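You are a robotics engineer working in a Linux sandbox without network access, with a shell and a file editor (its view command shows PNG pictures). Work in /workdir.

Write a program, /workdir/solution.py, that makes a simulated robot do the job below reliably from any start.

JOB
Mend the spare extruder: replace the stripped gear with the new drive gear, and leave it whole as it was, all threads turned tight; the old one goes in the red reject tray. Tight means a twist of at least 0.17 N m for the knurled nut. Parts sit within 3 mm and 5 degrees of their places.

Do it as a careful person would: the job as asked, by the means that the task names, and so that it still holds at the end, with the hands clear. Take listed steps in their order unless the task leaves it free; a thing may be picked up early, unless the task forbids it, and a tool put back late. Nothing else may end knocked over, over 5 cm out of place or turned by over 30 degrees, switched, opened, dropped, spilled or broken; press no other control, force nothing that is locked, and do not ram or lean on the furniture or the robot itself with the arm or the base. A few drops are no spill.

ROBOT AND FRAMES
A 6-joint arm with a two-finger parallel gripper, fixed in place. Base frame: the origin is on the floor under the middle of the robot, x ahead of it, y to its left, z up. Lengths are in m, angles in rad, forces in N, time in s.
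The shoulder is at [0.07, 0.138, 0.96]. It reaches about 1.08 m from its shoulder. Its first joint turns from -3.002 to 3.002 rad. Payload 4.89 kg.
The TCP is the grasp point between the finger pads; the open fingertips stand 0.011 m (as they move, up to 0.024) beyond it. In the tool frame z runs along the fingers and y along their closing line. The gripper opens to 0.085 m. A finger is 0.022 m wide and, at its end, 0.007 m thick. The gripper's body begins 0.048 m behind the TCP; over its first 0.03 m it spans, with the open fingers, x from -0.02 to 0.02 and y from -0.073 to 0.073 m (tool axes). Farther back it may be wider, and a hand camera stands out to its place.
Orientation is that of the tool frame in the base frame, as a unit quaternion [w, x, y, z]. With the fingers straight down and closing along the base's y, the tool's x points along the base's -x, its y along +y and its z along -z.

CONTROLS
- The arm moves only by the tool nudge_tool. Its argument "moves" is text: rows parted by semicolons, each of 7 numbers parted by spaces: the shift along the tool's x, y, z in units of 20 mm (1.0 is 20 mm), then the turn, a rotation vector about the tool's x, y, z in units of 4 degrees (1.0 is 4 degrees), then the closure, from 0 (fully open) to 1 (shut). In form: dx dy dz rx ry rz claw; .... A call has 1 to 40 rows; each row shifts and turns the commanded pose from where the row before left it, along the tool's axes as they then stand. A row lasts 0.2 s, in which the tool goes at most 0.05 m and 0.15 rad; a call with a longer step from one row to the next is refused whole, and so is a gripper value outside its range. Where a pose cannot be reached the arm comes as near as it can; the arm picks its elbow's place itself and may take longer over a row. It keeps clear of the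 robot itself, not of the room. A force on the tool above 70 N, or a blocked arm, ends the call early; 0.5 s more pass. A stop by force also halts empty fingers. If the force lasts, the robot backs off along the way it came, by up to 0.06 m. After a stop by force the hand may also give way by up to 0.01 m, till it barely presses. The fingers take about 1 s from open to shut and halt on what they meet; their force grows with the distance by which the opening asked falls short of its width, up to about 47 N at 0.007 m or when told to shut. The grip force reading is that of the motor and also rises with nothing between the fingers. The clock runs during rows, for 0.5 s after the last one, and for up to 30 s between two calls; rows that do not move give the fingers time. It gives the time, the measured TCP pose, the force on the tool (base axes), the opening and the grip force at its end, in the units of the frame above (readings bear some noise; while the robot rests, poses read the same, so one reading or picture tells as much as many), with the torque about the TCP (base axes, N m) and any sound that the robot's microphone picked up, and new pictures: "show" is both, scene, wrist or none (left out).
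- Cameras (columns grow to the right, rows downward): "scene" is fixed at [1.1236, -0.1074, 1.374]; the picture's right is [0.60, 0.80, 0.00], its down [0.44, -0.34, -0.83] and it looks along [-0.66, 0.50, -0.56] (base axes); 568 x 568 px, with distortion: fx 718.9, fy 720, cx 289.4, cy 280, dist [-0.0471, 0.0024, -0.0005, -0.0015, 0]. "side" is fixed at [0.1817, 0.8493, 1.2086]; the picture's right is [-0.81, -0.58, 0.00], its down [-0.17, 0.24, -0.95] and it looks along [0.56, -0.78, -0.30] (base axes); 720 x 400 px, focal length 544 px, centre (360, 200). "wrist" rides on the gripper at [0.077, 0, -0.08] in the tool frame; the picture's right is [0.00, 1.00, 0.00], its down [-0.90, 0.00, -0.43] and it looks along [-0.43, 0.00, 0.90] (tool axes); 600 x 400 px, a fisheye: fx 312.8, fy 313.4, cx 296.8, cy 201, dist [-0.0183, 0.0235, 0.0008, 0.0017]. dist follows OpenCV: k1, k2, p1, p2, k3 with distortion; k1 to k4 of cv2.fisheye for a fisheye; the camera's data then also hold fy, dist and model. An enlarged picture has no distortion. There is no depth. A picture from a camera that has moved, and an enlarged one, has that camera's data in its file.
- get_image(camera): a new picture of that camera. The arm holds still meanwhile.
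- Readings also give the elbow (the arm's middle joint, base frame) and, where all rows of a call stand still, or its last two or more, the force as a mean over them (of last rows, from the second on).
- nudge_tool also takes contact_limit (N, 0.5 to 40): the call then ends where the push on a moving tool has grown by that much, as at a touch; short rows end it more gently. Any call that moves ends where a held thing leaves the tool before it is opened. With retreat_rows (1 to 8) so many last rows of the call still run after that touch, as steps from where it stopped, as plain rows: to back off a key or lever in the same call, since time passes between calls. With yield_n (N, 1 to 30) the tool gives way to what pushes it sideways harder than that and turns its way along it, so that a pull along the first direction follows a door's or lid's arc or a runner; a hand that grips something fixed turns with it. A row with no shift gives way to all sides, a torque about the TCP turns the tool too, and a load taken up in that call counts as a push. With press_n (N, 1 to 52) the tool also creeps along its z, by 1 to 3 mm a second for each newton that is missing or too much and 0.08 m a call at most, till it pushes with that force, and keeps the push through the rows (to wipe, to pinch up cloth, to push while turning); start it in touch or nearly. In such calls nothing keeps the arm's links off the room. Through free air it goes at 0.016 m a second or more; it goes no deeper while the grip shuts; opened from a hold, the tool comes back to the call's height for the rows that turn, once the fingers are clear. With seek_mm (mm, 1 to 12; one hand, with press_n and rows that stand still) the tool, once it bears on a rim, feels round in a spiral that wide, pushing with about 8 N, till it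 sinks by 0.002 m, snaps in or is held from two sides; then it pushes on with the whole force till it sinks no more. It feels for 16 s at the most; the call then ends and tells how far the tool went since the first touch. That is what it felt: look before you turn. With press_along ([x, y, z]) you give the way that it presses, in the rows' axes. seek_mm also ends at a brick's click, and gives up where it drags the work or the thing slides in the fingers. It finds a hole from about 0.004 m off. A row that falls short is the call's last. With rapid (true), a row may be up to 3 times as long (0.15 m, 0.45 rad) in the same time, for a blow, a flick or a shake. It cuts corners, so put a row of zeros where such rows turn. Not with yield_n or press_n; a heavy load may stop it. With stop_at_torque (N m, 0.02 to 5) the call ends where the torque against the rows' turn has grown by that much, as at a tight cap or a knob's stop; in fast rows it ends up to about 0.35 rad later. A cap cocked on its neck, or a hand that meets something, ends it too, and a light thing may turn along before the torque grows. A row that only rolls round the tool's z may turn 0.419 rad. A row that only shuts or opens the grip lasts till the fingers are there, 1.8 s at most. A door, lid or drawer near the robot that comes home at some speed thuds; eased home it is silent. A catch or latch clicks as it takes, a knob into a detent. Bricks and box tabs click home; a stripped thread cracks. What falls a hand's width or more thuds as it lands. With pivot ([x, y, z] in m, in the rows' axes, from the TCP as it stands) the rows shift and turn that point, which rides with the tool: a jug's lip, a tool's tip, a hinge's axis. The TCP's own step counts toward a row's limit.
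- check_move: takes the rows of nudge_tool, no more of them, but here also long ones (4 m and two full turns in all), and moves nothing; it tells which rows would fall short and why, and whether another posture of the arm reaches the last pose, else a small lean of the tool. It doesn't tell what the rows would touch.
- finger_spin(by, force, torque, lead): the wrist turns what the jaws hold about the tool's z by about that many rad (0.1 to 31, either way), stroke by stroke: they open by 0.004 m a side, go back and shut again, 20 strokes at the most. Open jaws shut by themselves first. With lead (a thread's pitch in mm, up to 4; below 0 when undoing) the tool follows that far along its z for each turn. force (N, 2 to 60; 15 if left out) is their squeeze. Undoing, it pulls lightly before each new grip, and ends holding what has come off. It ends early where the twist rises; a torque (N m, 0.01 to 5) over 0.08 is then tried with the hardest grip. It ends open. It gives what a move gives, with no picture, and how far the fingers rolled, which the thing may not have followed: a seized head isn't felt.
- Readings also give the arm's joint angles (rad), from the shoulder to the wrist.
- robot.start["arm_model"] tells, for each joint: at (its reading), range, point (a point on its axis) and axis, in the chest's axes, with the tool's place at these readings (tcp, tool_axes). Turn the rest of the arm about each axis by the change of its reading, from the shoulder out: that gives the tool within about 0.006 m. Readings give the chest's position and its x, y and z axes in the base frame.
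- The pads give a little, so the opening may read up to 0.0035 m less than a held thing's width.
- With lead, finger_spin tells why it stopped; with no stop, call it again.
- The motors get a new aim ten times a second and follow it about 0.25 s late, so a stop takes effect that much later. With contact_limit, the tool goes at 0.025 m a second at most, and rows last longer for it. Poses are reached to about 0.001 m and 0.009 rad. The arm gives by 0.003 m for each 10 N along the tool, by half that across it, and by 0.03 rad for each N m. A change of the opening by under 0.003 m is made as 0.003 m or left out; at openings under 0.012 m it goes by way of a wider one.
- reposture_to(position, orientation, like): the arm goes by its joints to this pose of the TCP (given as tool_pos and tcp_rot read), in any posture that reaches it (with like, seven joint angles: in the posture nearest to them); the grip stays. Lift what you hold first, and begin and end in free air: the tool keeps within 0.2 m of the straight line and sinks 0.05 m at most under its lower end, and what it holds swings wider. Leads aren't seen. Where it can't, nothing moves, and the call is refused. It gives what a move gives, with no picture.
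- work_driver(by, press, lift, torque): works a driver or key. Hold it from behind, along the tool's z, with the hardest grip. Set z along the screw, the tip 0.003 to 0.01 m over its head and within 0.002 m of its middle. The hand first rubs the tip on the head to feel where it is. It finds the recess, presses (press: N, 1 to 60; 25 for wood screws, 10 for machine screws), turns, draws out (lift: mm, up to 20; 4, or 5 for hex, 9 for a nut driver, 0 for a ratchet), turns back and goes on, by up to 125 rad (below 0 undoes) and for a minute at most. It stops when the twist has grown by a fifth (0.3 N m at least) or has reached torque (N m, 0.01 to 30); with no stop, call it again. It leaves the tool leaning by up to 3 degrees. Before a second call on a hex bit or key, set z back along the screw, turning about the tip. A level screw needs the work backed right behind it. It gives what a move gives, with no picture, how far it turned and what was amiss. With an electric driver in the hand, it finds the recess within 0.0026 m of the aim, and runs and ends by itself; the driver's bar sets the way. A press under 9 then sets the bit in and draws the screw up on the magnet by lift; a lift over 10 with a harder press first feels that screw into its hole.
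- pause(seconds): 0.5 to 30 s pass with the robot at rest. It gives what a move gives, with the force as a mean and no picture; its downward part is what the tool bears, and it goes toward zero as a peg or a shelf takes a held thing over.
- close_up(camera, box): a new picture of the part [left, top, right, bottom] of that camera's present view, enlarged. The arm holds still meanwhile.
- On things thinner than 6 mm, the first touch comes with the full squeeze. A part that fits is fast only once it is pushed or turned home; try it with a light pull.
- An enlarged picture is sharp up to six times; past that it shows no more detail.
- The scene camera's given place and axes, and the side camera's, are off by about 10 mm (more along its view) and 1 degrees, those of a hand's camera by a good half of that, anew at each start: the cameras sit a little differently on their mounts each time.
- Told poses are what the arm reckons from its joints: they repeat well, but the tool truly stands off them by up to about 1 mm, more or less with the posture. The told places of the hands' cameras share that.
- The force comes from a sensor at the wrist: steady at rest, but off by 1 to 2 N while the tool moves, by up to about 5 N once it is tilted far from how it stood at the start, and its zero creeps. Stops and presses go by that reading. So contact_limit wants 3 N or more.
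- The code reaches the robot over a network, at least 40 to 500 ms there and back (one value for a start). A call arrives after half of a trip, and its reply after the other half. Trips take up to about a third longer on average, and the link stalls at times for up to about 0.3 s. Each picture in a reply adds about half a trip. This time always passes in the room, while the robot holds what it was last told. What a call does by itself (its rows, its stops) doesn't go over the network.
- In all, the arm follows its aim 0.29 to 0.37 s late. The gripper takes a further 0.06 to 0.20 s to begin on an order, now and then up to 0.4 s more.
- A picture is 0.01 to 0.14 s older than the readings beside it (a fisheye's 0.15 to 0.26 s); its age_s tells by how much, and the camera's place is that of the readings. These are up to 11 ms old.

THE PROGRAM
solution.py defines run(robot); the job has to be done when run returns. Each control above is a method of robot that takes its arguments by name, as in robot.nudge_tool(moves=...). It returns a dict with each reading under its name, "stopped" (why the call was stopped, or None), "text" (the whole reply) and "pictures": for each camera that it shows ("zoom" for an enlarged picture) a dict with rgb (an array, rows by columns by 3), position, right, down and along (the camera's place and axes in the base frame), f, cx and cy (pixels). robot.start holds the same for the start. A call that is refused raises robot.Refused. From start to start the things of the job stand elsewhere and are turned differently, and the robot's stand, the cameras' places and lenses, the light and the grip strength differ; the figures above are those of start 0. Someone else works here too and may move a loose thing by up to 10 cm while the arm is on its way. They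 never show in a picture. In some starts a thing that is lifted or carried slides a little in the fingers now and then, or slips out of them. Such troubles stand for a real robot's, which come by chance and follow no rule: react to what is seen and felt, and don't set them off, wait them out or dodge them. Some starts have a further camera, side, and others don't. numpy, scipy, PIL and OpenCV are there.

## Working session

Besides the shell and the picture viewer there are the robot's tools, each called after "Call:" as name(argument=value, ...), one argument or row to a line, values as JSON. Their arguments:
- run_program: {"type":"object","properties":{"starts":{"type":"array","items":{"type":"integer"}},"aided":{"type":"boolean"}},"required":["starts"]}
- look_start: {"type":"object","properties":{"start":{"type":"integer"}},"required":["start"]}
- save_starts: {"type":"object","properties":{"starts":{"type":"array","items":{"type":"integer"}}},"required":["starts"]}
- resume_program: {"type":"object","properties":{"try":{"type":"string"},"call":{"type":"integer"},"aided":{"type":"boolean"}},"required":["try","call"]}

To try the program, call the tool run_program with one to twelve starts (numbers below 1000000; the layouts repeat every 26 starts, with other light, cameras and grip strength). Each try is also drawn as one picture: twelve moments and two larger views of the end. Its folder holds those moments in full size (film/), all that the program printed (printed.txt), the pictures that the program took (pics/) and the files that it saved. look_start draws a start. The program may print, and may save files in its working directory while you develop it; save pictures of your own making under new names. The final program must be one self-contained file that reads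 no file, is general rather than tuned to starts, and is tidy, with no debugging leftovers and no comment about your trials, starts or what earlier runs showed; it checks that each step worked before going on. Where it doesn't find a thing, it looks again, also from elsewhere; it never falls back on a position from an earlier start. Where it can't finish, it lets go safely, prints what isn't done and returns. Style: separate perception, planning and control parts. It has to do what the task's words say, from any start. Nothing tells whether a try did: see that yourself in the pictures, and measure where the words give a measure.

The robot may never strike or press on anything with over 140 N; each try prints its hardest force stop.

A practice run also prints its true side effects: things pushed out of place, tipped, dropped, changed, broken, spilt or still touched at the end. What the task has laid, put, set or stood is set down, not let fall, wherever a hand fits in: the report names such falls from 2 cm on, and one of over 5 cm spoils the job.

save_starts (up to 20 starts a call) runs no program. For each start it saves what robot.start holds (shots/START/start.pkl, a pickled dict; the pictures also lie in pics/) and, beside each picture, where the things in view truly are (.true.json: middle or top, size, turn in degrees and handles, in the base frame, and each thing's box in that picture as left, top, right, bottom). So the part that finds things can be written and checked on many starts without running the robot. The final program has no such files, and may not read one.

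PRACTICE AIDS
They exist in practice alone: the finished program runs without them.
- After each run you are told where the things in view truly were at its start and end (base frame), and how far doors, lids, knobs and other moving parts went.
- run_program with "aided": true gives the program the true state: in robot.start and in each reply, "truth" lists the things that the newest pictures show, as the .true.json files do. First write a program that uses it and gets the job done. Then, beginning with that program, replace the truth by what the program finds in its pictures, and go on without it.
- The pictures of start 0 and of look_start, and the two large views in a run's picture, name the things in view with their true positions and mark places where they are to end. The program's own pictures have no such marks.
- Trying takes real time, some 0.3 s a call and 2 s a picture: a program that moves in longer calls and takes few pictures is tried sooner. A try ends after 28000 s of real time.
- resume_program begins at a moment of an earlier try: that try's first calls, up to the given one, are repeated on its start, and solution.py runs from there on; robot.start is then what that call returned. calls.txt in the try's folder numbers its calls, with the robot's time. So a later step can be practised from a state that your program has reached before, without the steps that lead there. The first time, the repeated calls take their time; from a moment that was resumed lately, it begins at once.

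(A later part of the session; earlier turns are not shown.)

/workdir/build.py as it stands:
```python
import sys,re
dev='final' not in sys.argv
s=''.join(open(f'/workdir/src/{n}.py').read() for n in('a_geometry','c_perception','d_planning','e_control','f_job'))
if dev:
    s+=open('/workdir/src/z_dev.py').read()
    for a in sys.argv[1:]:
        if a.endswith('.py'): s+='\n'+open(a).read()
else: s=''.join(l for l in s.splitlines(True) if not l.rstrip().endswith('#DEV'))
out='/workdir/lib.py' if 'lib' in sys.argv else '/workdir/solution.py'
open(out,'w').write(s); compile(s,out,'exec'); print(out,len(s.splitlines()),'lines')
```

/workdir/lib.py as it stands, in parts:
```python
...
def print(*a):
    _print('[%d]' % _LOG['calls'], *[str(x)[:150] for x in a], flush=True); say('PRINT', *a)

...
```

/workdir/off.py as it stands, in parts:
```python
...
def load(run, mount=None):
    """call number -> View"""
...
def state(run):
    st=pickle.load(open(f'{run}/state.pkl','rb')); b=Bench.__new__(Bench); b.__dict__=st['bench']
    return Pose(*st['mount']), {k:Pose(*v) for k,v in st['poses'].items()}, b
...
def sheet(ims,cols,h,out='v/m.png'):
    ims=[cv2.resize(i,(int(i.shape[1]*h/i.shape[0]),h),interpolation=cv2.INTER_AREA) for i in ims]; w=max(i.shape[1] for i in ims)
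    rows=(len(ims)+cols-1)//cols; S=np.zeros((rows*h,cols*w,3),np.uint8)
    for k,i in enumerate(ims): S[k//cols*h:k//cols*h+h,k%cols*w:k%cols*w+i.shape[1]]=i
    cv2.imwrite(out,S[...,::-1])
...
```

```bash
cd /workdir; cat src/e_control.py; sed -n 1,330p src/f_job.py
```

```text
# ======================================================================================
# Control
# ======================================================================================

FULL_OPENING = 0.085
WARY_STRETCH = 0.03
BUMP = 12.0         # N


class Hand:
    """Queues rows of motion, runs them, and keeps track of the commanded pose and of what is held."""

    def __init__(self, robot):
        self.robot, self.reading = robot, robot.start
        self.aim, self.claw, self.rows = self.measured, 0.0, []
        self.load = self.hold = None

    @property
    def measured(self):
        w, x, y, z = self.reading["tcp_rot"]
        return Aim.of(Pose(Rotation.from_quat([x, y, z, w]).as_matrix(), np.array(self.reading["tool_pos"])))

    @property
    def opening(self):
        return self.reading["gripper_width"]

    @property
    def points(self):
        """The outside of the hand and of its load, in the tool's frame."""
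        if self.load:
            return np.vstack([hand_points(self.opening), self.hold(self.load.shape.skin)])
        return hand_points(FULL_OPENING * (1 - self.claw))

    def _row(self, aim):
        step = self.aim.pose.inv @ aim.pose
        self.rows.append((self.aim, aim, [*step.p / 0.02, *rotvec(step.R) / (4 * DEG), self.claw]))
        self.aim = aim

    def to(self, goal, step=0.025, turn=0.14):
        start = self.aim
        count = int(np.ceil(max(norm(goal.p - start.p) / step, start.angle_to(goal) / turn, 1e-6)))
        for i in range(1, count + 1):
            self._row(start.blend(goal, i / count))
        return self

    def by(self, shift, step=0.025):
        return self.to(self.aim.shifted(shift), step)

    def roll(self, angle, turn=0.41):
        """Turn about the tool's own z; positive is anticlockwise from above."""
        return self.to(replace(self.aim, yaw=self.aim.yaw + angle), turn=turn)

    def swing(self, angle, about):
        """Turn about the vertical through a point."""
        count = int(np.ceil(abs(angle) / 0.14))
        for _ in range(count):
            self._row(self.aim.turned(angle / count, about))
        return self

    def jaws(self, opening):
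        claw = float(np.clip(1 - opening / FULL_OPENING, 0, 1))
        if claw != self.claw:
            self.claw = claw
            self._row(self.aim)
        return self

    def wait(self, rows=2):
        for _ in range(rows):
            self._row(self.aim)
        return self

    def run(self, **guards):
        """Run the queued rows. True if one of the guards (contact, torque) ended them."""
        rows, self.rows = self.rows, []
        for first in range(0, len(rows), 40):
            batch = rows[first:first + 40]
            moves = "; ".join(" ".join(f"{value:.5f}" for value in row) for _, _, row in batch)
            try:
                self.reading = self.robot.nudge_tool(moves=moves, **guards)
            except self.robot.Refused as refusal:
                self.aim = batch[0][0]
                raise Trouble(f"the robot refused a move: {refusal}") from refusal
            say('    run', len(batch), guards or '', self.reading['time_s'], self.reading['tool_pos'], 'e', np.round((self.measured.p - self.aim.p) / MM, 1), 'yaw %.1f' % (self.measured.yaw / DEG), 'F', self.reading['ft_force'], 'Tz', self.reading['torque'][2], 'w', self.opening, self.reading['finger_force'], self.reading['stopped'] or '', low=1)  #DEV
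            if self.reading["stopped"]:
                return self._stopped(self.reading["stopped"], batch, guards)
        return False

    def _stopped(self, why, batch, guards):
        self.aim = self.measured
        row = re.search(r"row (\d+)", why)
        if row and "on the row" in why:
            start, end, _ = batch[int(row.group(1)) - 1]
            line = end.p - start.p
            self.aim = start.blend(end, (self.measured.p - start.p) @ line / max(line @ line, 1e-12))
        if "left the tool" in why:
            raise Dropped(why)
        if not guards:
            raise Bumped(f"the arm was stopped: {why}")
        return True

    def follow(self, path, step):
        """Go through free air along the waypoints, feeling the way for the last stretch, and come to rest."""
        *way, goal = path
        for waypoint in way:
            self.to(waypoint, step).wait(1)
        distance = norm(goal.p - self.aim.p)
        if distance > WARY_STRETCH:
            self.to(goal.blend(self.aim, WARY_STRETCH / distance), step)
        self.run()
        if norm(self.reading["ft_force"]) > BUMP or self.to(goal, 5 * MM).wait().run(contact_limit=BUMP):
            self.aim = self.measured
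            raise Bumped("the hand met something on its way")
        reached = self.measured
        if norm(goal.p - reached.p) > 0.01 or goal.angle_to(reached) > 0.08:
            raise Bumped("the arm did not get where it was sent")
        if norm(goal.p - reached.p) > 0.7 * MM or goal.angle_to(reached) > 0.5 * DEG:
            self.aim = reached
            self.to(goal).wait().run()

    def feel(self, goal, force, step=MM):
        """Creep towards a pose; True if something is met on the way."""
        return self.to(goal, step).run(contact_limit=force)

    def twist(self, readings=1):
        """The torque about the vertical, as a mean over the last reading and further ones at rest."""
        values = [self.reading["torque"][2]]
        for _ in range(readings - 1):
            self.wait(1).run()
            values.append(self.reading["torque"][2])
        return np.mean(values)

    def ease(self):
        """Stop pressing down."""
        return self.by(UP * max(self.measured.p[2] - self.aim.p[2], 0))

    def squeeze(self, width):
        """Shut the fingers and check that they halt on a thing of this width."""
        self.jaws(0).wait(1).run()
        if abs(self.opening - width) > 4 * MM:
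            raise Trouble(f"the fingers closed to {self.opening / MM:.0f} mm instead of {width / MM:.0f} mm")


# ======================================================================================
# The job
# ======================================================================================

USUAL_BENCH_HEIGHT = 0.8        # only to aim the first look; the real height is measured
TIGHT = 0.17                    # N m; more is sought first, as a margin for the sensor's noise
NUT_WIDTH, NUT_OPENING = 24 * MM, 31 * MM
THREAD_LENGTH = 6.5 * MM
SEARCH_RADIUS = 0.13
TRIES = 7


class Job:
    def __init__(self, robot):
        self.robot, self.hand = robot, Hand(robot)
        self.camera = Camera(robot, self.hand)

        def on_frame(seat, tip, x=0):
            return {"seat": level(np.array([x, 0, seat]) * MM), "pin": (tip - seat) * MM}

        self.frame = Part("extruder", FRAME, "teal")
        self.tray = Part("reject tray", TRAY, "red")
        self.cover = Part("gear cover", COVER, "yellow", **on_frame(COVER_SEAT, STUD_TIP))
        self.old_gear = Part("stripped gear", replace(GEAR, scrap=True), **on_frame(GEAR_SEAT, SHAFT_TIP))
        self.new_gear = Part("new drive gear", GEAR, "orange", **on_frame(GEAR_SEAT, SHAFT_TIP))
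        self.nuts = [Part(f"{which} knurled nut", NUT, **on_frame(NUT_SEAT, STUD_TIP, x))
                     for which, x in (("first", -STUD_X), ("second", STUD_X))]
        self.parts = [self.frame, self.tray, self.cover, self.old_gear, self.new_gear, *self.nuts]
        self.room, self.overview, self.slid = None, [], np.zeros(3)

    def steps(self):
        return [
            ("find the extruder", self.measure),
            *((f"find the {part.name}", self.find, part) for part in (self.tray, self.new_gear)),
            ("bring the extruder within reach", self.bring_near),
            *((f"take off the {part.name}", self.take_off, part) for part in (*self.nuts, self.cover)),
            ("put the stripped gear in the reject tray", self.discard),
            *((f"fit the {part.name}", self.mount, part) for part in (self.new_gear, self.cover)),
            *((f"fit and tighten the {nut.name}", self.fasten, nut) for nut in self.nuts),
            ("slide the extruder back to its place", self.put_back),
        ]

    def run(self):
        steps = self.steps()
        while steps and self.insist(*steps[0]):
            steps.pop(0)
        self.withdraw()
        print("Not done: " + "; ".join(step[0] for step in steps) if steps else "The extruder is mended.")

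    def insist(self, name, step, *arguments):
        """Do a step; after a mishap, tidy up and do it again from how things then are."""
        say('==', name)  #DEV
        for attempt in range(TRIES):
            try:
                if attempt:
                    self.recover()
                step(*arguments)
                return True
            except Trouble as trouble:
                print(f"While trying to {name}: {trouble}")
                if isinstance(trouble, Dropped):
                    self.lose_load()
                if isinstance(trouble, Bumped) and self.room:
                    self.room.snags.append(self.hand.measured)
        return False

    # ---- mishaps

    def lose_load(self):
        hand = self.hand
        if hand.load:
            hand.load.last = hand.measured.pose @ hand.hold
        hand.load = None

    def recover(self):
        """Get the hand empty and into free air."""
        hand = self.hand
        if hand.load and hand.opening < 0.01:
            self.lose_load()
        if not hand.load:
            hand.jaws(max(hand.opening + JAW_PLAY * (hand.claw == 1), 0.03)).wait(5).run()
        if hand.feel(backed_off(hand.aim).drawn_in(), 15, 5 * MM) and hand.load:
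            self.let_go()
        if hand.load:
            self.check_hold()
            self.lay_aside(hand.load)

    def withdraw(self):
        """Leave nothing in the hand, and the hand well above the work."""
        for _ in range(2):
            try:
                if self.hand.load:
                    self.recover()
            except Trouble as trouble:
                print(f"While letting go: {trouble}")
        try:
            if self.hand.load:
                self.hand.feel(self.hand.aim.shifted(-UP * 0.2), 4, 3 * MM)
                self.let_go()
            if self.room:
                self.hand.jaws(max(self.hand.opening, 0.03))
                above = self.hand.aim.p * [1, 1, 0] + UP * (self.room.bench.z + 0.28)
                self.travel(Aim(above, bearing(above)).drawn_in())
        except Trouble as trouble:
            print(f"While withdrawing: {trouble}")

    # ---- what is where

    def offset(self, part):
        """A part's pose relative to its seat."""
        return (self.frame.pose @ part.seat).inv @ part.pose

    def on_pin(self, part):
        if not (part.seat and part.pose and self.frame.pose):
            return False
        offset = self.offset(part)
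        return norm(offset.p[:2]) < 3 * MM and -2 * MM < offset.p[2] < part.pin and offset.tilt < 12 * DEG

    def seated(self, part):
        skin = part.shape.skin
        return self.on_pin(part) and (self.offset(part)(skin) - skin)[:, 2].max() < 2.4 * MM

    @property
    def riders(self):
        return [part for part in self.parts if self.on_pin(part)]

    def note(self, part, pose):
        """Take a new pose for a part, the same way round as before; the frame takes its riders along."""
        if part.last and not part.kind.round and pose.R[:, 0] @ part.last.R[:, 0] < 0:
            pose = pose @ level(yaw=np.pi)
        for rider in self.riders if part is self.frame else ():
            rider.pose = rider.last = pose @ part.pose.inv @ rider.pose
        part.pose = part.last = pose

    def appearance(self, part):
        """What to match in the pictures for a part, and the things that may hide it."""
        riders = self.riders if part is self.frame else []
        shape = part.shape.carrying([(rider.shape, part.pose.inv @ rider.pose) for rider in riders])
        others = [(other.shape, other.pose) for other in self.room.placed if other not in (part, *riders)]
        return replace(part.kind, shape=shape), others

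    # ---- looking

    def travel(self, goal, opening=None):
        hand = self.hand
        if opening:
            hand.jaws(opening).run()
        hand.aim = hand.measured
        hand.follow(plan_path(hand.aim, goal, hand.points, self.room), 0.02 if hand.load else 0.03)

    def look_at(self, point, radius, distance=0.07, yaw=None, unlike=None):
        opening = None if self.hand.load else FULL_OPENING
        points = self.hand.points if self.hand.load else hand_points(FULL_OPENING)
        yaw = self.hand.aim.yaw if yaw is None else yaw
        self.travel(plan_view(point, distance + 0.04 * bool(self.hand.load), yaw, points, self.room, unlike), opening)
        return self.camera.close(point, radius)

    def look_around(self, centre):
        views = []
        for aim in survey_aims(centre):
            if self.room:
                self.travel(aim)
            else:
                self.hand.follow([aim], 0.04)
            views.append(self.camera.wide())
        return views

    def survey(self):
        """Find the extruder from afar and map the bench around it."""
        views = [View(picture, level()) for picture in self.robot.start["pictures"].values()]
        guesses = [patch.centre for patch in spot_extruder(views, USUAL_BENCH_HEIGHT)]
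        guesses = [np.mean(guesses, 0)] if guesses else []
        guesses += [0.85 * heading(turn * DEG) + UP * (USUAL_BENCH_HEIGHT + NUT_SEAT * MM) for turn in (20, -20, 60)]
        for guess in guesses:
            bench = guess - UP * (NUT_SEAT * MM - 0.02)
            self.overview = self.look_around(bench)
            sightings = spot_extruder(self.overview, bench[2])
            if len(sightings) >= 3:
                centre = triangulate(sightings) - UP * NUT_SEAT * MM
                self.room = Room(Bench(self.overview, centre), self.parts)
                return level(centre, np.angle(sum(np.exp(2j * patch.yaw) for patch in sightings)) / 2)
        raise Trouble("the extruder is nowhere in sight")

    def assume_closed(self, frame):
        self.frame.pose = self.frame.last = frame
        for part in (self.old_gear, self.cover, *self.nuts):
            part.pose = part.last = frame @ part.seat
        self.room.bench.explain(self.frame)

    def measure(self):
        """Measure the extruder's pose together with how the hand's camera really sits."""
        self.camera.mount = level()
        self.assume_closed(self.survey())
        target, views = self.cover.middle, []
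        for turn, aside in ((-125, 0), (-45, -0.035), (45, 0.035), (125, 0)):
            station = target + aside * np.cross(UP, outward(target))
            aim = plan_view(station, 0.07, bearing(target) + turn * DEG, self.hand.points, self.room)
            self.travel(aim, FULL_OPENING)
            views.append(self.camera.close(self.frame.middle, 0.105))
        frame, mount = calibrate(views, self.frame.pose)
        self.assume_closed(frame)
        rise = self.touch_top(min(self.nuts, key=lambda nut: norm(nut.pose.p)))
        say('  touched', '%.2f' % (rise / MM))  #DEV
        places = np.array([frame.p] * len(views))
        frame, self.camera.mount = reconcile(views, places, frame.shifted(UP * rise), SLIDING, mount, FREE)
        self.assume_closed(frame)
        self.room.bench.z = frame.p[2]
        for view in self.overview:
            view.remount(self.camera.mount)

    def touch_top(self, nut):
        """How much higher a nut's top is felt to be than it was seen."""
        aim = Aim(nut.pose.p + UP * (NUT_HEIGHT * MM + finger_reach(0)), self.hand.aim.yaw)
        self.travel(aim.shifted(UP * 0.033), MM / 100)
        if not self.hand.feel(aim.shifted(-UP * 0.033), 4, 1.5 * MM):
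            raise Trouble("the nut is not where it was seen")
        rise = self.hand.measured.p[2] - aim.p[2]
        self.hand.by(UP * 0.02).run()
        return rise

    def confirm(self, part):
        """Check from where the hand stands that a part is still in its place, and refine its pose."""
        view = self.camera.close(part.middle, part.shape.radius + 0.008)
        kind, others = self.appearance(part)
        match = track(kind, part.pose, [view], others)
        say('  confirm', part.name, np.round((match.pose.p - part.pose.p) / MM, 1), '%.2f' % match.score, truth=(part, match.pose, view, others))  #DEV
        if match.score < SEEN or not has_colour(part, match.pose, view):
            return False
        self.note(part, match.pose)
        return True

    def locate_again(self, part):
        if not self.confirm(part):
            self.find(part)

    def leads(self, part):
        """Places where a part may be, the likeliest first, each with a yaw; looks about as needed."""
        room = self.room
        if not part.last:
            yield from sightings(part, self.overview, self.frame.middle, room.bench)
        elif part.pose or room.depth(part.last(part.shape.skin) - UP * 8 * MM).max() > 0:
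            yield part.last(part.shape.middle), part.last.yaw
        near = (part.last or self.frame.pose).p * [1, 1, 0] + UP * room.bench.z
        if part is not self.frame:
            part.pose = None
        views, close = [], []
        for turn in (-45, 45):
            close.append(self.look_at(near, SEARCH_RADIUS, 0.2, bearing(near) + turn * DEG))
            views.append(self.camera.wide())
        if part.colour is None:
            yield from scan(part.kind, close, room.floor(near, SEARCH_RADIUS, 2.5 * MM), room.others(part))
        yield from sightings(part, views, near, room.bench)
        yield from sightings(part, self.look_around(self.frame.pose.p), near, room.bench)

    def find(self, part):
        """Measure a part's full pose from two sides, searching for it if need be."""
        radius, distance = part.shape.radius + 0.02, 0.05 + 0.4 * part.shape.radius
        for point, yaw in self.leads(part):
            kind, others = self.appearance(part)
            views = [self.look_at(point, radius, distance)]
            views.append(self.look_at(point, radius, distance, unlike=self.hand.aim))
            match = locate(kind, point, yaw, views, others)
            pose = match.pose if kind.jaws else level([*match.pose.p[:2], self.room.bench.z], match.pose.yaw)
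            say('  find', part.name, np.round(point, 3), np.round(pose.p, 4), 'tilt %.1f' % (pose.tilt / DEG), '%.2f' % match.score, truth=(part, pose, views[1], others))  #DEV
            taken = any(shape is part.shape and norm(other.p - pose.p) < 0.01 for shape, other in others)
            if match.score >= SEEN and has_colour(part, pose, views[0]) and not taken:
                self.note(part, pose)
                if part.seat and norm(self.offset(part).p) < 0.025:
                    self.locate_again(self.frame)
                    self.note(part, pose)
                self.room.bench.explain(part)
                return
        raise Trouble(f"the {part.name} was not found")

    def check_hold(self):
        """See how the held part really sits in the fingers."""
        hand, part = self.hand, self.hand.load
        expected = hand.measured.pose @ hand.hold
        view = self.camera.close(expected(part.shape.middle), part.shape.radius + 0.01, of_load=True)
        match = locate_in_hand(part.kind, expected, view)
        say('  hold', part.name, '%.2f' % match.score, truth=(part, match.pose, view, ()))  #DEV
        if match.score >= SEEN:
            hand.hold = view.tool.inv @ match.pose
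        return match.score >= SEEN

    # ---- picking and placing

    def hover_over(self, part, plan):
        """Go to where the plan says for a part, till the part is seen to be still in its place."""
        for _ in range(3):
            if not part.pose:
                self.find(part)
            result = plan()
            if self.confirm(part):
                return result
            self.find(part)
        raise Trouble(f"the {part.name} does not stay where it is seen")

    def take_load(self, part):
        hand = self.hand
        hold = hand.measured.pose.inv @ part.pose
        hand.load, hand.hold, part.pose = part, hold, None

    def pick(self, part):
        def approach():
            grasp, aim = plan_grasp(part, self.room, self.hand.aim.yaw)
            self.travel(backed_off(aim), grasp.opening)
            return grasp

        hand, grasp = self.hand, self.hover_over(part, approach)
        aim = Aim.of(squared(part) @ grasp.hold.inv)
        say('  grasp', part.name, 'w', grasp.width, 'cost %.2f' % grasp.cost, 'lean %.0f' % (norm(aim.lean) / DEG), 'yaw %.0f' % (aim.yaw / DEG))  #DEV
        lift = 0.012 + (part.pin - self.offset(part).p[2] if self.on_pin(part) else 0.004)
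        try:
            if hand.feel(aim, 8, 4 * MM):
                raise Bumped(f"the fingers met something at the {part.name}")
            hand.squeeze(grasp.width)
            self.take_load(part)
            hand.hold = hand.hold.shifted(EY * (grasp.hold.p - hand.hold.p))
            if hand.feel(hand.aim.shifted(UP * lift), 12, 4 * MM):
                self.let_go()
                raise Trouble(f"the {part.name} is stuck")
        finally:
            part.pose = None
        self.check_hold()

    def let_go(self):
        """Open the fingers on a part that has been set down, and draw them back."""
```

```bash
cd /workdir; sed -n 330,630p src/f_job.py; cat src/z_dev.py; cat off.py; cat lg.sh; cat t11.py
```

```text
        """Open the fingers on a part that has been set down, and draw them back."""
        hand, part = self.hand, self.hand.load
        pose = hand.measured.pose @ hand.hold
        hand.ease().jaws(hand.opening + JAW_PLAY).wait(1).run()
        hand.load = None
        self.note(part, pose)
        hand.to(backed_off(hand.aim), 0.01).wait().run()

    def lay_down(self, part, goals, base=None):
        """Set the held part down on one of the places that `goals(attitude)` offers.

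        Gives how much higher than planned it came to bear; infinite if it met nothing."""
        hand = self.hand

        def plan(rise):
            _, attitude, fall = best_attitude(part.kind, hand.hold, hand.opening)
            places = [(cost, pose.shifted(UP * fall)) for cost, pose in goals(attitude)]
            return plan_placing(part, hand.hold, places, rise, hand.opening + JAW_PLAY, self.room, hand.aim.yaw), fall

        rise = 0.045 if base else 0.022
        if base:
            self.hover_over(base, lambda: self.travel(plan(rise)[0].shifted(UP * rise)))
        else:
            self.travel(plan(rise)[0].shifted(UP * rise))
        self.check_hold()
        aim, fall = plan(rise)
        if norm(aim.p[:2] - hand.aim.p[:2]) > 0.005 or aim.angle_to(hand.aim) > 0.1:
            self.travel(aim.shifted(UP * rise))
        if not hand.feel(aim.shifted(UP * 0.004), 5, 3 * MM) and not hand.feel(aim.shifted(-UP * 0.012 * (not fall)), 4):
            return 0.0 if fall else np.inf
        return hand.measured.p[2] - aim.p[2]

    def lay_aside(self, part):
        """Set the held part down on bare bench, as upright as the grip allows."""
        hand, near = self.hand, self.frame.pose(part.seat.p)
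        for attempt in range(3):
            height = self.lay_down(part, lambda attitude: parking_goals(part, attitude, near, self.room))
            say('  laid', part.name, 'height %.1f' % (height / MM))  #DEV
            if height < (4, 4, 12)[attempt] * MM:
                self.let_go()
                if not (part.pose.tilt < 5 * DEG and self.confirm(part)):
                    self.find(part)
                return
            self.room.spoilt.append((hand.measured.pose @ hand.hold)(part.shape.middle))
            hand.by(UP * 0.025).run()
            self.check_hold()
        raise Trouble(f"no level place for the {part.name}")

    def over_seat(self, part, yaw):
        """Bring the held part just over its shaft or studs; gives the tool's aim for the seat."""
        hand, rise = self.hand, part.pin + 0.01

        def plan():
            seat = self.frame.pose @ part.seat
            goals = [(0, seat)] + ([] if part.kind.round else [(1, seat @ level(yaw=np.pi))])
            return plan_placing(part, hand.hold, goals, rise, hand.opening + 7 * MM, self.room, yaw)

        self.hover_over(self.frame, lambda: self.travel(plan().shifted(UP * rise)))
        if not self.check_hold():
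            raise Trouble(f"the {part.name} is not seen clearly in the fingers")
        aim = plan()
        self.travel(aim.shifted(UP * rise))
        return aim

    # ---- the steps

    def parked(self, part):
        return part.pose and part.pose.tilt < 5 * DEG and abs(part.pose.p[2] - self.room.bench.z) < 2.5 * MM

    def take_off(self, part):
        for _ in range(5):
            if not part.pose:
                self.find(part)
            if self.parked(part):
                return
            if part in self.nuts and self.on_pin(part):
                self.unscrew(part)
            else:
                self.pick(part)
            self.lay_aside(part)
        raise Trouble(f"the {part.name} does not stay upright on the bench")

    def in_tray(self, part):
        inside = self.tray.pose.inv(part.middle)
        return np.abs(inside[:2]).max() < 0.035 and inside[2] < 0.02

    def discard(self):
        gear = self.old_gear
        if not gear.pose:
            self.find(gear)
        if not self.in_tray(gear):
            self.pick(gear)
            height = self.lay_down(
                gear, lambda attitude: [(0, resting(gear, attitude, self.tray.pose(UP * TRAY_FLOOR * MM)))], self.tray)
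            say('  in tray, height %.1f' % (height / MM))  #DEV
            if height > 8 * MM:
                raise Trouble("the gear did not come down on the tray's floor")
            self.let_go()
            self.locate_again(gear)
        if not self.in_tray(gear):
            raise Trouble("the gear is not in the tray")

    def mount(self, part):
        """Slide a part down its shaft or studs. A gear that lands tooth on tooth is turned by a little."""
        hand = self.hand
        if not part.pose:
            self.find(part)
        if self.seated(part):
            return
        self.pick(part)
        for attempt in range(5):
            if attempt == 0 or gap > part.pin - 6 * MM or not part.kind.round:
                aim = self.over_seat(part, hand.aim.yaw)
            else:
                axis = self.frame.pose.p
                hand.swing(0.4 * TOOTH_PITCH, axis).wait(1).run()
                aim = aim.turned(0.4 * TOOTH_PITCH, axis)
            hand.feel(aim.shifted(-UP * 4 * MM), 10, 2 * MM)
            gap = hand.measured.p[2] - aim.p[2]
            say('  gap %.1f' % (gap / MM))  #DEV
            if gap < 2 * MM:
                break
            meshing = part.kind.round and gap <= part.pin - 6 * MM
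            hand.feel(aim.shifted(UP * (gap + 3 * MM if meshing else part.pin + 0.01)), 20, 3 * MM)
        else:
            hand.feel(aim.shifted(UP * (part.pin + 0.01)), 20, 3 * MM)
            raise Trouble(f"the {part.name} does not go home")
        self.let_go()
        self.find(part)
        say('  offset', np.round(self.offset(part).p / MM, 1), '%.1f' % (self.offset(part).tilt / DEG))  #DEV
        if not self.seated(part):
            raise Trouble(f"the {part.name} is not on its seat")

    # ---- threads

    def grip_nut(self, axis, tips, yaw):
        """Take a new grip on the nut on this axis, with the fingertips this far above the cover.

        The open fingers are turned back higher up, over the blocks on the cover."""
        hand = self.hand
        aim = Aim(axis + UP * (tips + finger_reach(NUT_WIDTH)), yaw)
        clear = axis[2] + 0.0115 + finger_reach(NUT_OPENING) - hand.aim.p[2]
        hand.load = None
        hand.jaws(NUT_OPENING).by(UP * max(clear, 0)).roll(yaw - hand.aim.yaw).to(aim, 0.01)
        hand.squeeze(NUT_WIDTH)

    def stroke(self, axis, angle, turn, **guards):
        """Turn the gripped nut and follow its thread. Gives the axis, corrected by how the hand was drawn round."""
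        hand, before = self.hand, self.hand.measured.p
        stopped = hand.by(UP * THREAD_PITCH * angle / (2 * np.pi)).roll(angle, turn).wait().run(**guards)
        if not stopped:
            axis = axis + 0.5 * ((before + hand.measured.p) / 2 - axis) * [1, 1, 0]
        return axis, stopped

    def over_nut(self, nut, low, high):
        """Hover over a nut on its stud; gives its axis at the seat, its height and the yaw for the strokes."""
        def approach():
            yaw = across_yaw(self.frame.pose, nut.seat, low, high)
            self.travel(nut_aim(self.frame.pose, nut.seat, 0.027, yaw), NUT_OPENING)
            return yaw

        yaw = self.hover_over(nut, approach)
        height = self.offset(nut).p[2]
        return nut.pose.p - UP * height, max(height, 0), yaw

    def unscrew(self, nut):
        """Turn a nut till a light pull lifts it, and take it off the stud."""
        hand = self.hand
        axis, height, yaw = self.over_nut(nut, -165 * DEG, -15 * DEG)
        nut.pose = None
        for _ in range(20):
            self.grip_nut(axis, stroke_tips(height), yaw)
            axis, _ = self.stroke(axis, np.pi, 0.41)
            height = min(height + THREAD_PITCH / 2, THREAD_LENGTH)
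            if height > THREAD_LENGTH - 1.2 * MM:
                nut.pose, before = level(axis + UP * height), hand.measured.p[2]
                self.take_load(nut)
                hand.load = None
                hand.by(UP * 2.5 * MM).wait(3).run()
                if hand.measured.p[2] - before > 1.4 * MM:
                    hand.load = nut
                    if not hand.feel(hand.aim.shifted(UP * 0.01), 8, 2 * MM):
                        return
                    hand.load = None
                hand.by(-UP * 2.5 * MM)
        raise Trouble(f"the {nut.name} does not come off")

    def start_thread(self, nut):
        """Set the nut on its stud and give it the first half turn."""
        hand = self.hand
        self.pick(nut)
        aim = self.over_seat(nut, across_yaw(self.frame.pose, nut.seat, 15 * DEG, 165 * DEG))
        axis = self.frame.pose(nut.seat.p)
        hand.feel(aim.shifted(UP * (THREAD_LENGTH - 4 * MM)), 4)
        height = hand.measured.p[2] - aim.p[2]
        say('  nut met the stud at %.1f' % (height / MM))  #DEV
        if not THREAD_LENGTH - 2.5 * MM < height < nut.pin + 1.5 * MM:
            raise Trouble(f"the {nut.name} missed its stud")
        room_to_turn = min(np.pi, ROLL_RANGE + hand.aim.yaw - bearing(axis) - 0.35 * norm(aim.lean))
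        hand.by(-UP * 1.5 * MM).swing(-room_to_turn, axis).wait().run(stop_at_torque=0.1)
        return axis, THREAD_LENGTH - THREAD_PITCH / 2

    def run_down(self, nut, axis, height):
        """Turn the nut on till it bears on the cover, and tighten it."""
        yaw = across_yaw(self.frame.pose, nut.seat, 15 * DEG, 165 * DEG)
        for count in range(20):
            nut.last = level(axis + UP * height)
            self.grip_nut(axis, stroke_tips(height), yaw)
            if count < 3:
                self.hand.by(-UP * MM)
            axis, stopped = self.stroke(axis, -np.pi, 0.3, stop_at_torque=0.08)
            height = max(height - THREAD_PITCH / 2, 0)
            if stopped:  #DEV
                say('  met the cover after', count + 1)  #DEV
            if stopped and self.tighten(nut, axis):
                return
        raise Trouble(f"the {nut.name} does not take the thread")

    def tighten(self, nut, axis):
        """Twist the nut in short pushes till the wrist reads it tight; False if it is still running freely."""
        hand = self.hand
        yaw = across_yaw(self.frame.pose, nut.seat, -110 * DEG, 110 * DEG) + 32 * DEG
        hand.jaws(NUT_OPENING).wait(1).run()
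        zero = hand.twist(5)
        for rate, enough in ((2, 0.21), (2, 0.2), (4, 0.2), (8, 0.19), (8, 0.19), (2, 0.18), (2, TIGHT)):
            self.grip_nut(axis, 6 * MM, yaw)
            pushes = []
            while len(pushes) < 3 or len(pushes) < 8 and np.mean(pushes[-3:]) < 0.23:
                hand.roll(-8 * DEG, rate * DEG).run()
                pushes.append(hand.twist() - zero)
            say('  twists', np.round(pushes, 2), 'zero %.3f' % zero, hand.reading['finger_force'])  #DEV
            if np.mean(pushes[-3:]) >= enough:
                return True
            if np.mean(pushes[-3:]) < 0.06:
                return False
        raise Trouble(f"the {nut.name} does not get tight")

    def fasten(self, nut):
        if not nut.pose:
            self.find(nut)
        if self.on_pin(nut):
            axis, height, _ = self.over_nut(nut, 15 * DEG, 165 * DEG)
            nut.pose = None
        else:
            axis, height = self.start_thread(nut)
        self.run_down(nut, axis, height)
        self.hand.jaws(NUT_OPENING).by(UP * HOVER, 0.01).run()
        nut.pose = nut.last
        self.find(nut)
        say('  offset', np.round(self.offset(nut).p / MM, 1), '%.1f' % (self.offset(nut).tilt / DEG))  #DEV
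        if not self.seated(nut):
            if self.on_pin(nut):
                self.unscrew(nut)
            raise Trouble(f"the {nut.name} did not come down on the cover")

    # ---- reach

    def slide(self, shift):
        """Slide the closed extruder over the bench by its cover."""
        hand = self.hand

        def approach():
            aim = plan_handle(self.frame.pose, shift, self.room, hand.aim.yaw)
            self.travel(backed_off(aim), 0.042)
            return self.frame.pose.inv @ aim.pose

        aim = self.hover_over(self.frame, approach)
        aim = Aim.of(self.frame.pose @ aim)
        if hand.feel(aim, 8, 4 * MM):
            raise Bumped("the fingers met something at the cover")
        hand.squeeze(28 * MM)
        hand.feel(aim.shifted(shift + 2 * MM * unit(shift)), 25, 5 * MM)
        moved = (hand.measured.p - aim.p) * [1, 1, 0]
        hand.by((hand.measured.p - hand.aim.p) * [1, 1, 0]).jaws(0.042).by(UP * HOVER, 0.01).wait().run()
        self.slid += moved
        self.note(self.frame, self.frame.pose.shifted(moved))
        self.locate_again(self.frame)

    def bring_near(self):
        for _ in range(3):
            shift = plan_slide(self.frame, [nut.seat for nut in self.nuts], self.riders, self.room)
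            say('  slide', shift)  #DEV
            if shift is None:
                return
            self.slide(shift)
        raise Trouble("the extruder does not slide")

    def put_back(self):
        if norm(self.slid) > 0.01:
            self.slide(-self.slid)
        if norm(self.slid) > 0.01:
            raise Trouble("the extruder does not slide back")


def run(robot):
    robot = Logged(robot)  #DEV
    Job(robot).run()


import pickle as _pickle, os as _os
_LOG = {'robot': None, 'views': [], 'truth': None, 'n': 0, 'calls': 0}
NAMES = {'extruder': 'spare extruder', 'reject tray': 'red reject tray', 'first knurled nut': 'knurled nut', 'second knurled nut': 'knurled nut'}
class Logged:
    def __init__(s, robot):
        s._r = robot; s.start = robot.start; s.Refused = robot.Refused; s.last = robot.start; _LOG['robot'] = s
    def __getattr__(s, name):
        def call(**k):
            o = getattr(s._r, name)(**k); _LOG['calls'] += 1
            if 'tool_pos' in o: s.last = o
            for l in o['text'].split('\n'):
                if 'heard' in l: say('  HEARD', [x for x in l.split('|') if 'heard' in x])
            if o.get('pictures'):
                _LOG['truth'] = o.get('truth')
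                for cam, p in o['pictures'].items():
                    _LOG['views'].append(dict(call=_LOG['calls'], cam=cam, pic={a: b for a, b in p.items() if a != 'rgb'}, tool={a: s.last[a] for a in ('tool_pos', 'tcp_rot', 'gripper_width')}, truth=o.get('truth')))
                _pickle.dump(_LOG['views'], open('views.pkl', 'wb'))
            return o
        return call
def say(*a, low=0, truth=None):
    r = _LOG['robot']; extra = ''
    if truth:
        part, pose, view, others = truth
        T = [t for t in _LOG['truth'] or [] if t['name'] == NAMES.get(part.name, part.name)]
        c = pose(part.shape.middle)
        if T:
            t = min(T, key=lambda t: norm(np.array(t.get('centre', t.get('top'))) - c))
            extra = 'true-seen %s tilt %s yaw %s' % (np.round((np.array(t.get('centre', t.get('top'))) - c) / MM, 1), t.get('tilt'), t.get('yaw'))
        im = np.ascontiguousarray(view.rgb).copy(); X, Tn = view.visible(part.shape, pose, others)
        if len(X) > 3:
            N, res, w = view.edges_near(X, Tn, 0.8 * MM)
            for u, rr, gg in zip(view.project(X), res, w): cv2.circle(im, tuple(int(k) for k in np.round(u * 16)), 20, (0, 255, 0) if abs(rr) < 0.3 * MM and gg > 0.4 else (255, 0, 255), -1, cv2.LINE_AA, 4)
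        cv2.putText(im, '%d %s %s' % (_LOG['calls'], a[0].strip(), a[-1]), (5, 22), 0, 0.7, (0, 0, 255), 2)
        cv2.imwrite('fit%03d.jpg' % _LOG['calls'], im[..., ::-1])
    with open('log.txt', 'a') as f: _print('[%d %s]' % (_LOG['calls'], r.last['time_s'] if r else ''), *a, extra, file=f)
import builtins as _b
_print = _b.print
def print(*a):
    _print('[%d]' % _LOG['calls'], *[str(x)[:150] for x in a], flush=True); say('PRINT', *a)

_run = Job.run
def _run_and_dump(self):
    try: _run(self)
    finally:
        if self.room: _pickle.dump(dict(mount=(self.camera.mount.R, self.camera.mount.p), poses={p.name: (p.pose.R, p.pose.p) for p in self.parts if p.pose}, bench=self.room.bench.__dict__), open('state.pkl', 'wb'))
Job.run = _run_and_dump
"""offline helpers"""
import pickle, glob, sys, time, os
import lib
from lib import *
lib.say = lambda *a, **k: None
import builtins; print = builtins.print
def toolpose(t):
    w,x,y,z=t['tcp_rot']; return Pose(Rotation.from_quat([x,y,z,w]).as_matrix(), np.array(t['tool_pos']))
def load(run, mount=None):
    """call number -> View"""
    V=pickle.load(open(f'{run}/views.pkl','rb')); files=sorted(f for f in glob.glob(f'{run}/pics/*.png') if not os.path.basename(f).startswith('000'))
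    assert len(files)==len(V),(len(files),len(V))
    class D(dict):
        def __missing__(s,k):
            i=[v['call'] for v in V].index(k); v=V[i]
            pic=dict(v['pic'],rgb=np.ascontiguousarray(cv2.imread(files[i])[...,::-1]))
            s[k]=View(pic,mount or level(),toolpose(v['tool']),v['tool']['gripper_width']); s[k].truth=v['truth']; return s[k]
    d=D(); d.calls=[v['call'] for v in V]; d.cams=[v['cam'] for v in V]; return d
def state(run):
    st=pickle.load(open(f'{run}/state.pkl','rb')); b=Bench.__new__(Bench); b.__dict__=st['bench']
    return Pose(*st['mount']), {k:Pose(*v) for k,v in st['poses'].items()}, b
def overlay(view,shape,pose,others=(),text=''):
    im=np.ascontiguousarray(view.rgb).copy(); X,Tn=view.visible(shape,pose,others)
    if len(X)>3:
        N,res,w=view.edges_near(X,Tn,0.8*MM)
        for u,rr,gg in zip(view.project(X),res,w): cv2.circle(im,tuple(int(k) for k in np.round(u*16)),20,(0,255,0) if abs(rr)<0.3*MM and gg>0.4 else (255,0,255),-1,cv2.LINE_AA,4)
    cv2.putText(im,text,(5,22),0,0.7,(0,0,255),2); return im
def sheet(ims,cols,h,out='v/m.png'):
    ims=[cv2.resize(i,(int(i.shape[1]*h/i.shape[0]),h),interpolation=cv2.INTER_AREA) for i in ims]; w=max(i.shape[1] for i in ims)
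    rows=(len(ims)+cols-1)//cols; S=np.zeros((rows*h,cols*w,3),np.uint8)
    for k,i in enumerate(ims): S[k//cols*h:k//cols*h+h,k%cols*w:k%cols*w+i.shape[1]]=i
    cv2.imwrite(out,S[...,::-1])
def truth(view,name):
    return [t for t in view.truth if t['name']==name]
#!/bin/bash
# lg.sh run from to [all]
awk -F'[][ ]' -v a=$2 -v b=$3 '$2>=a && $2<=b' runs/$1/log.txt | { if [ -z "$4" ]; then grep -v '     run '; else cat; fi; } | sed -E 's/stopped in row ([0-9]+): the force on the tool changed.*/STOP force r\1/; s/stopped in row ([0-9]+): the torque.*/STOP torque r\1/; s/contact_limit/cl/; s/stop_at_torque/st/; s/knurled //; s/  +/ /g' | cut -c1-200
from off import *
ims=[]
for s in sys.argv[2:]:
    run=f'runs/{sys.argv[1]}_start{s}'; mount,poses,b=state(run); V=load(run,mount)
    w=[c for c,k in zip(V.calls,V.cams) if k=='wrist'][:6]
    import warnings
    A=[]
    for c in w:
        v=V[c]; px=v.project(np.dstack([b.cells,np.full(b.bare.shape,b.z)])).astype(np.float32)
        A.append(np.where(v.inside(px)[...,None],cv2.remap(v.rgb,px,None,cv2.INTER_LINEAR),np.nan))
    with warnings.catch_warnings():
        warnings.simplefilter('ignore'); im=np.nan_to_num(np.nanmedian(np.array(A),0)).astype(np.uint8)
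    K=3; im=cv2.resize(im,None,fx=K,fy=K)
    def draw(m,col):
        cs=cv2.findContours(cv2.resize(m.astype(np.uint8),None,fx=K,fy=K,interpolation=0),cv2.RETR_LIST,cv2.CHAIN_APPROX_NONE)[0]; cv2.drawContours(im,cs,-1,col,1)
    draw(b.bare,(0,255,0)); draw(b.heights>0.025,(0,0,255)); draw(b.heights>0.1,(255,0,255))
    kinds={'extruder':FRAME,'reject tray':TRAY,'gear cover':COVER,'stripped gear':GEAR,'new drive gear':GEAR}
    for n,p in poses.items(): draw(b.under(p(kinds.get(n,NUT).shape.skin),0),(255,255,0))
    reach=np.array([[Aim(np.r_[c,b.z+0.14],0).slack>0.02 for c in row[::4]] for row in b.cells[::4]]); draw(np.kron(reach,np.ones((4,4)))[:b.bare.shape[0],:b.bare.shape[1]],(255,0,0))
    im=np.ascontiguousarray(im[::-1,::-1][100:-80,40:-120]); cv2.putText(im,str(s),(5,22),0,0.7,(255,255,0),2); ims.append(im)
sheet(ims,3,480,'v/m2.png')
```

```bash
cd /workdir; python3 build.py lib; python3 t11.py 028 64 69 71 77 65 66; ls runs | tail -30
```

```text
/workdir/lib.py 2020 lines
023_start7
023_start8
024_start13
024_start14
024_start15
024_start16
024_start17
024_start18
024_start19
024_start20
024_start21
024_start22
024_start23
024_start24
025_start17
026_start17
027_start17
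028_start52
028_start59
028_start61
028_start62
028_start64
028_start65
028_start66
028_start69
028_start71
028_start73
028_start76
028_start77
029_start76
```

View /workdir/v/m2.png

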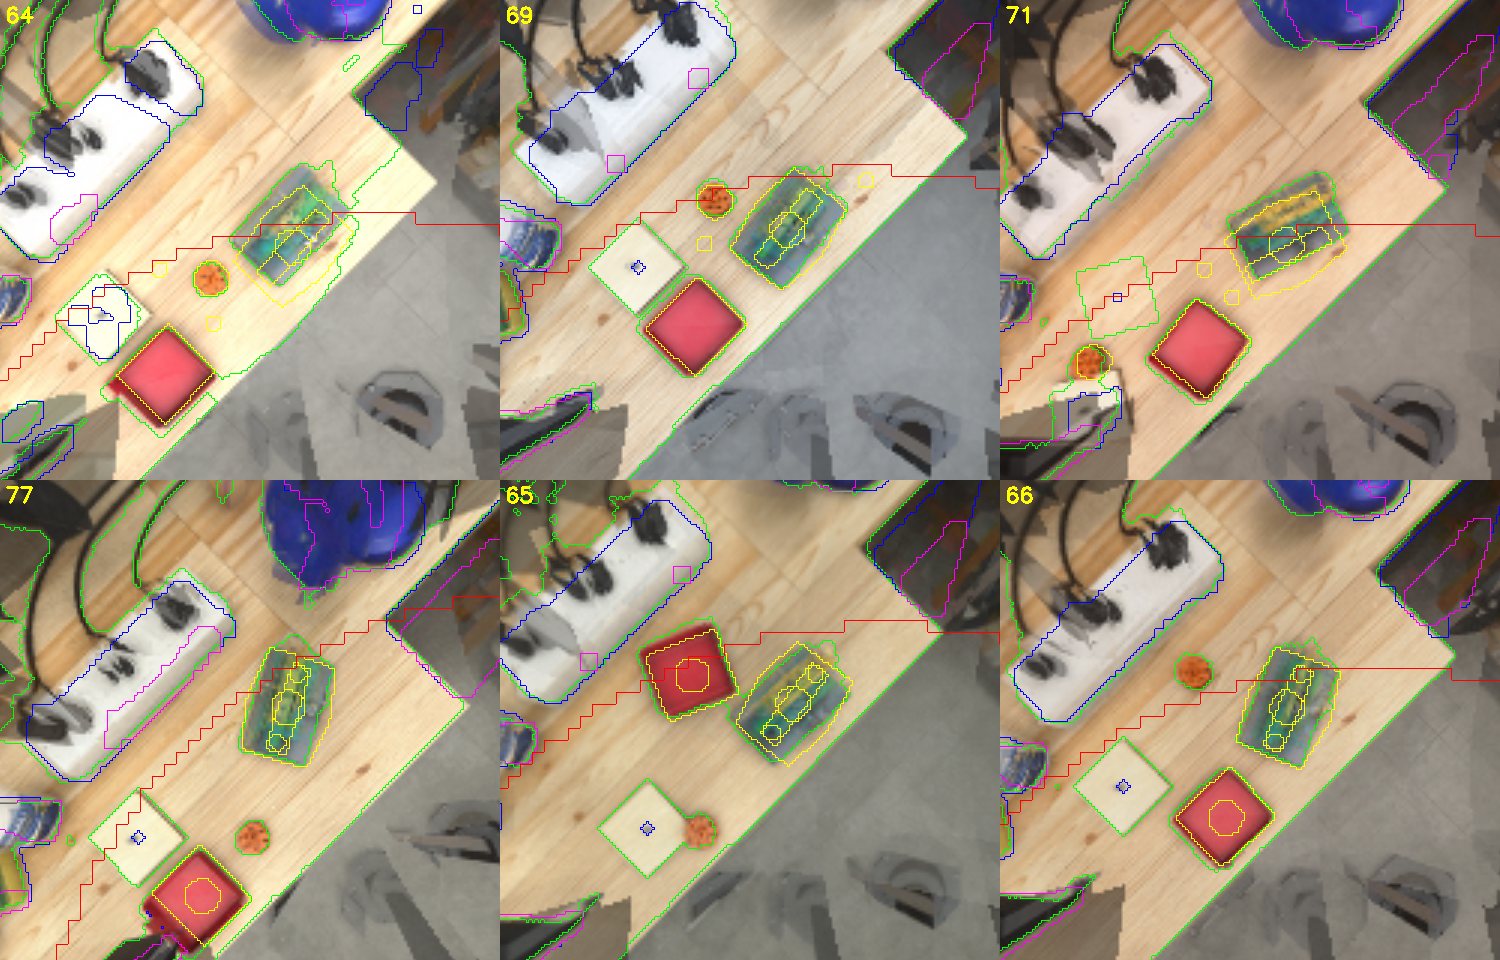

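```bash
cd /workdir; ls shots | head -40 | tr '\n' ' '; python3 - <<'E'
import json,glob
for s in (25,12,7):
    seen={}
    for f in glob.glob(f'shots/{s}/pics/*.true.json'):
        d=json.load(open(f)); d=d if isinstance(d,list) else d.get('things',d)
        for t in d: seen[t['name']]=t
    print(s)
    for n,t in seen.items(): print('  ',n,{k:v for k,v in t.items() if k not in('name','box')})
E
python3 - <<'E'
import sys; sys.path.insert(0,'/workdir')
from off import *
run='runs/028_start77'; mount,poses,b=state(run); V=load(run,mount)
w=[c for c,k in zip(V.calls,V.cams) if k=='wrist'][:6]
sheet([V[c].rgb for c in w],3,330)
E
```

```text
0 1 10 11 12 13 14 15 16 17 18 19 2 20 21 22 23 24 25 3 4 5 6 7 8 9 25
   spare extruder {'centre': [0.741, 0.453, 0.868], 'size': [0.17, 0.117, 0.097], 'yaw': -17.0, 'tilt': 0, 'foot_top_z': [0.82, 0.917]}
   motor pinion {'centre': [0.708, 0.466, 0.889], 'size': [0.023, 0.022, 0.018], 'yaw': 1.0, 'tilt': 0, 'foot_top_z': [0.88, 0.898]}
   new drive gear {'centre': [0.527, 0.511, 0.83], 'size': [0.055, 0.055, 0.021], 'yaw': 139.0, 'tilt': 0, 'foot_top_z': [0.82, 0.841]}
   gear cover {'centre': [0.742, 0.456, 0.91], 'size': [0.144, 0.028, 0.017], 'yaw': -17.0, 'tilt': 0, 'foot_top_z': [0.902, 0.919]}
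   knurled nut {'centre': [0.8, 0.438, 0.916], 'size': [0.024, 0.024, 0.014], 'yaw': -17.0, 'tilt': 0, 'foot_top_z': [0.909, 0.923]}
   stripped gear {'centre': [0.742, 0.456, 0.89], 'size': [0.055, 0.055, 0.021], 'yaw': -17.0, 'tilt': 0, 'foot_top_z': [0.88, 0.901]}
   red reject tray {'top': [0.428, 0.605, 0.824], 'size': [0.11, 0.1], 'yaw': -45.0}
12
   spare extruder {'centre': [0.917, 0.148, 0.868], 'size': [0.17, 0.117, 0.097], 'yaw': -43.0, 'tilt': 0, 'foot_top_z': [0.82, 0.917]}
   motor pinion {'centre': [0.893, 0.175, 0.889], 'size': [0.023, 0.022, 0.018], 'yaw': -25.0, 'tilt': 0, 'foot_top_z': [0.88, 0.898]}
   new drive gear {'centre': [0.834, 0.281, 0.83], 'size': [0.055, 0.055, 0.021], 'yaw': 18.0, 'tilt': 0, 'foot_top_z': [0.82, 0.841]}
   gear cover {'centre': [0.92, 0.151, 0.91], 'size': [0.144, 0.028, 0.017], 'yaw': -43.0, 'tilt': 0, 'foot_top_z': [0.902, 0.919]}
   knurled nut {'centre': [0.964, 0.11, 0.916], 'size': [0.024, 0.024, 0.014], 'yaw': -43.0, 'tilt': 0, 'foot_top_z': [0.909, 0.923]}
   stripped gear {'centre': [0.92, 0.151, 0.89], 'size': [0.055, 0.055, 0.021], 'yaw': -43.0, 'tilt': 0, 'foot_top_z': [0.88, 0.901]}
   red reject tray {'centre': [0.675, 0.357, 0.832], 'size': [0.12, 0.11, 0.024], 'yaw': -45.0, 'tilt': 0, 'foot_top_z': [0.82, 0.844]}
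7
   spare extruder {'centre': [0.925, 0.097, 0.868], 'size': [0.17, 0.117, 0.097], 'yaw': -15.0, 'tilt': 0, 'foot_top_z': [0.82, 0.917]}
   motor pinion {'centre': [0.891, 0.11, 0.889], 'size': [0.023, 0.022, 0.018], 'yaw': 3.0, 'tilt': 0, 'foot_top_z': [0.88, 0.898]}
   new drive gear {'centre': [0.811, 0.211, 0.831], 'size': [0.055, 0.055, 0.021], 'yaw': -140.0, 'tilt': 0, 'foot_top_z': [0.82, 0.841]}
   gear cover {'centre': [0.926, 0.1, 0.91], 'size': [0.144, 0.028, 0.017], 'yaw': -15.0, 'tilt': 0, 'foot_top_z': [0.902, 0.919]}
   knurled nut {'centre': [0.984, 0.085, 0.916], 'size': [0.024, 0.024, 0.014], 'yaw': -15.0, 'tilt': 0, 'foot_top_z': [0.909, 0.923]}
   stripped gear {'centre': [0.926, 0.1, 0.89], 'size': [0.055, 0.055, 0.021], 'yaw': -15.0, 'tilt': 0, 'foot_top_z': [0.88, 0.901]}
   red reject tray {'centre': [0.64, 0.251, 0.832], 'size': [0.12, 0.11, 0.024], 'yaw': -45.0, 'tilt': 0, 'foot_top_z': [0.82, 0.844]}
```

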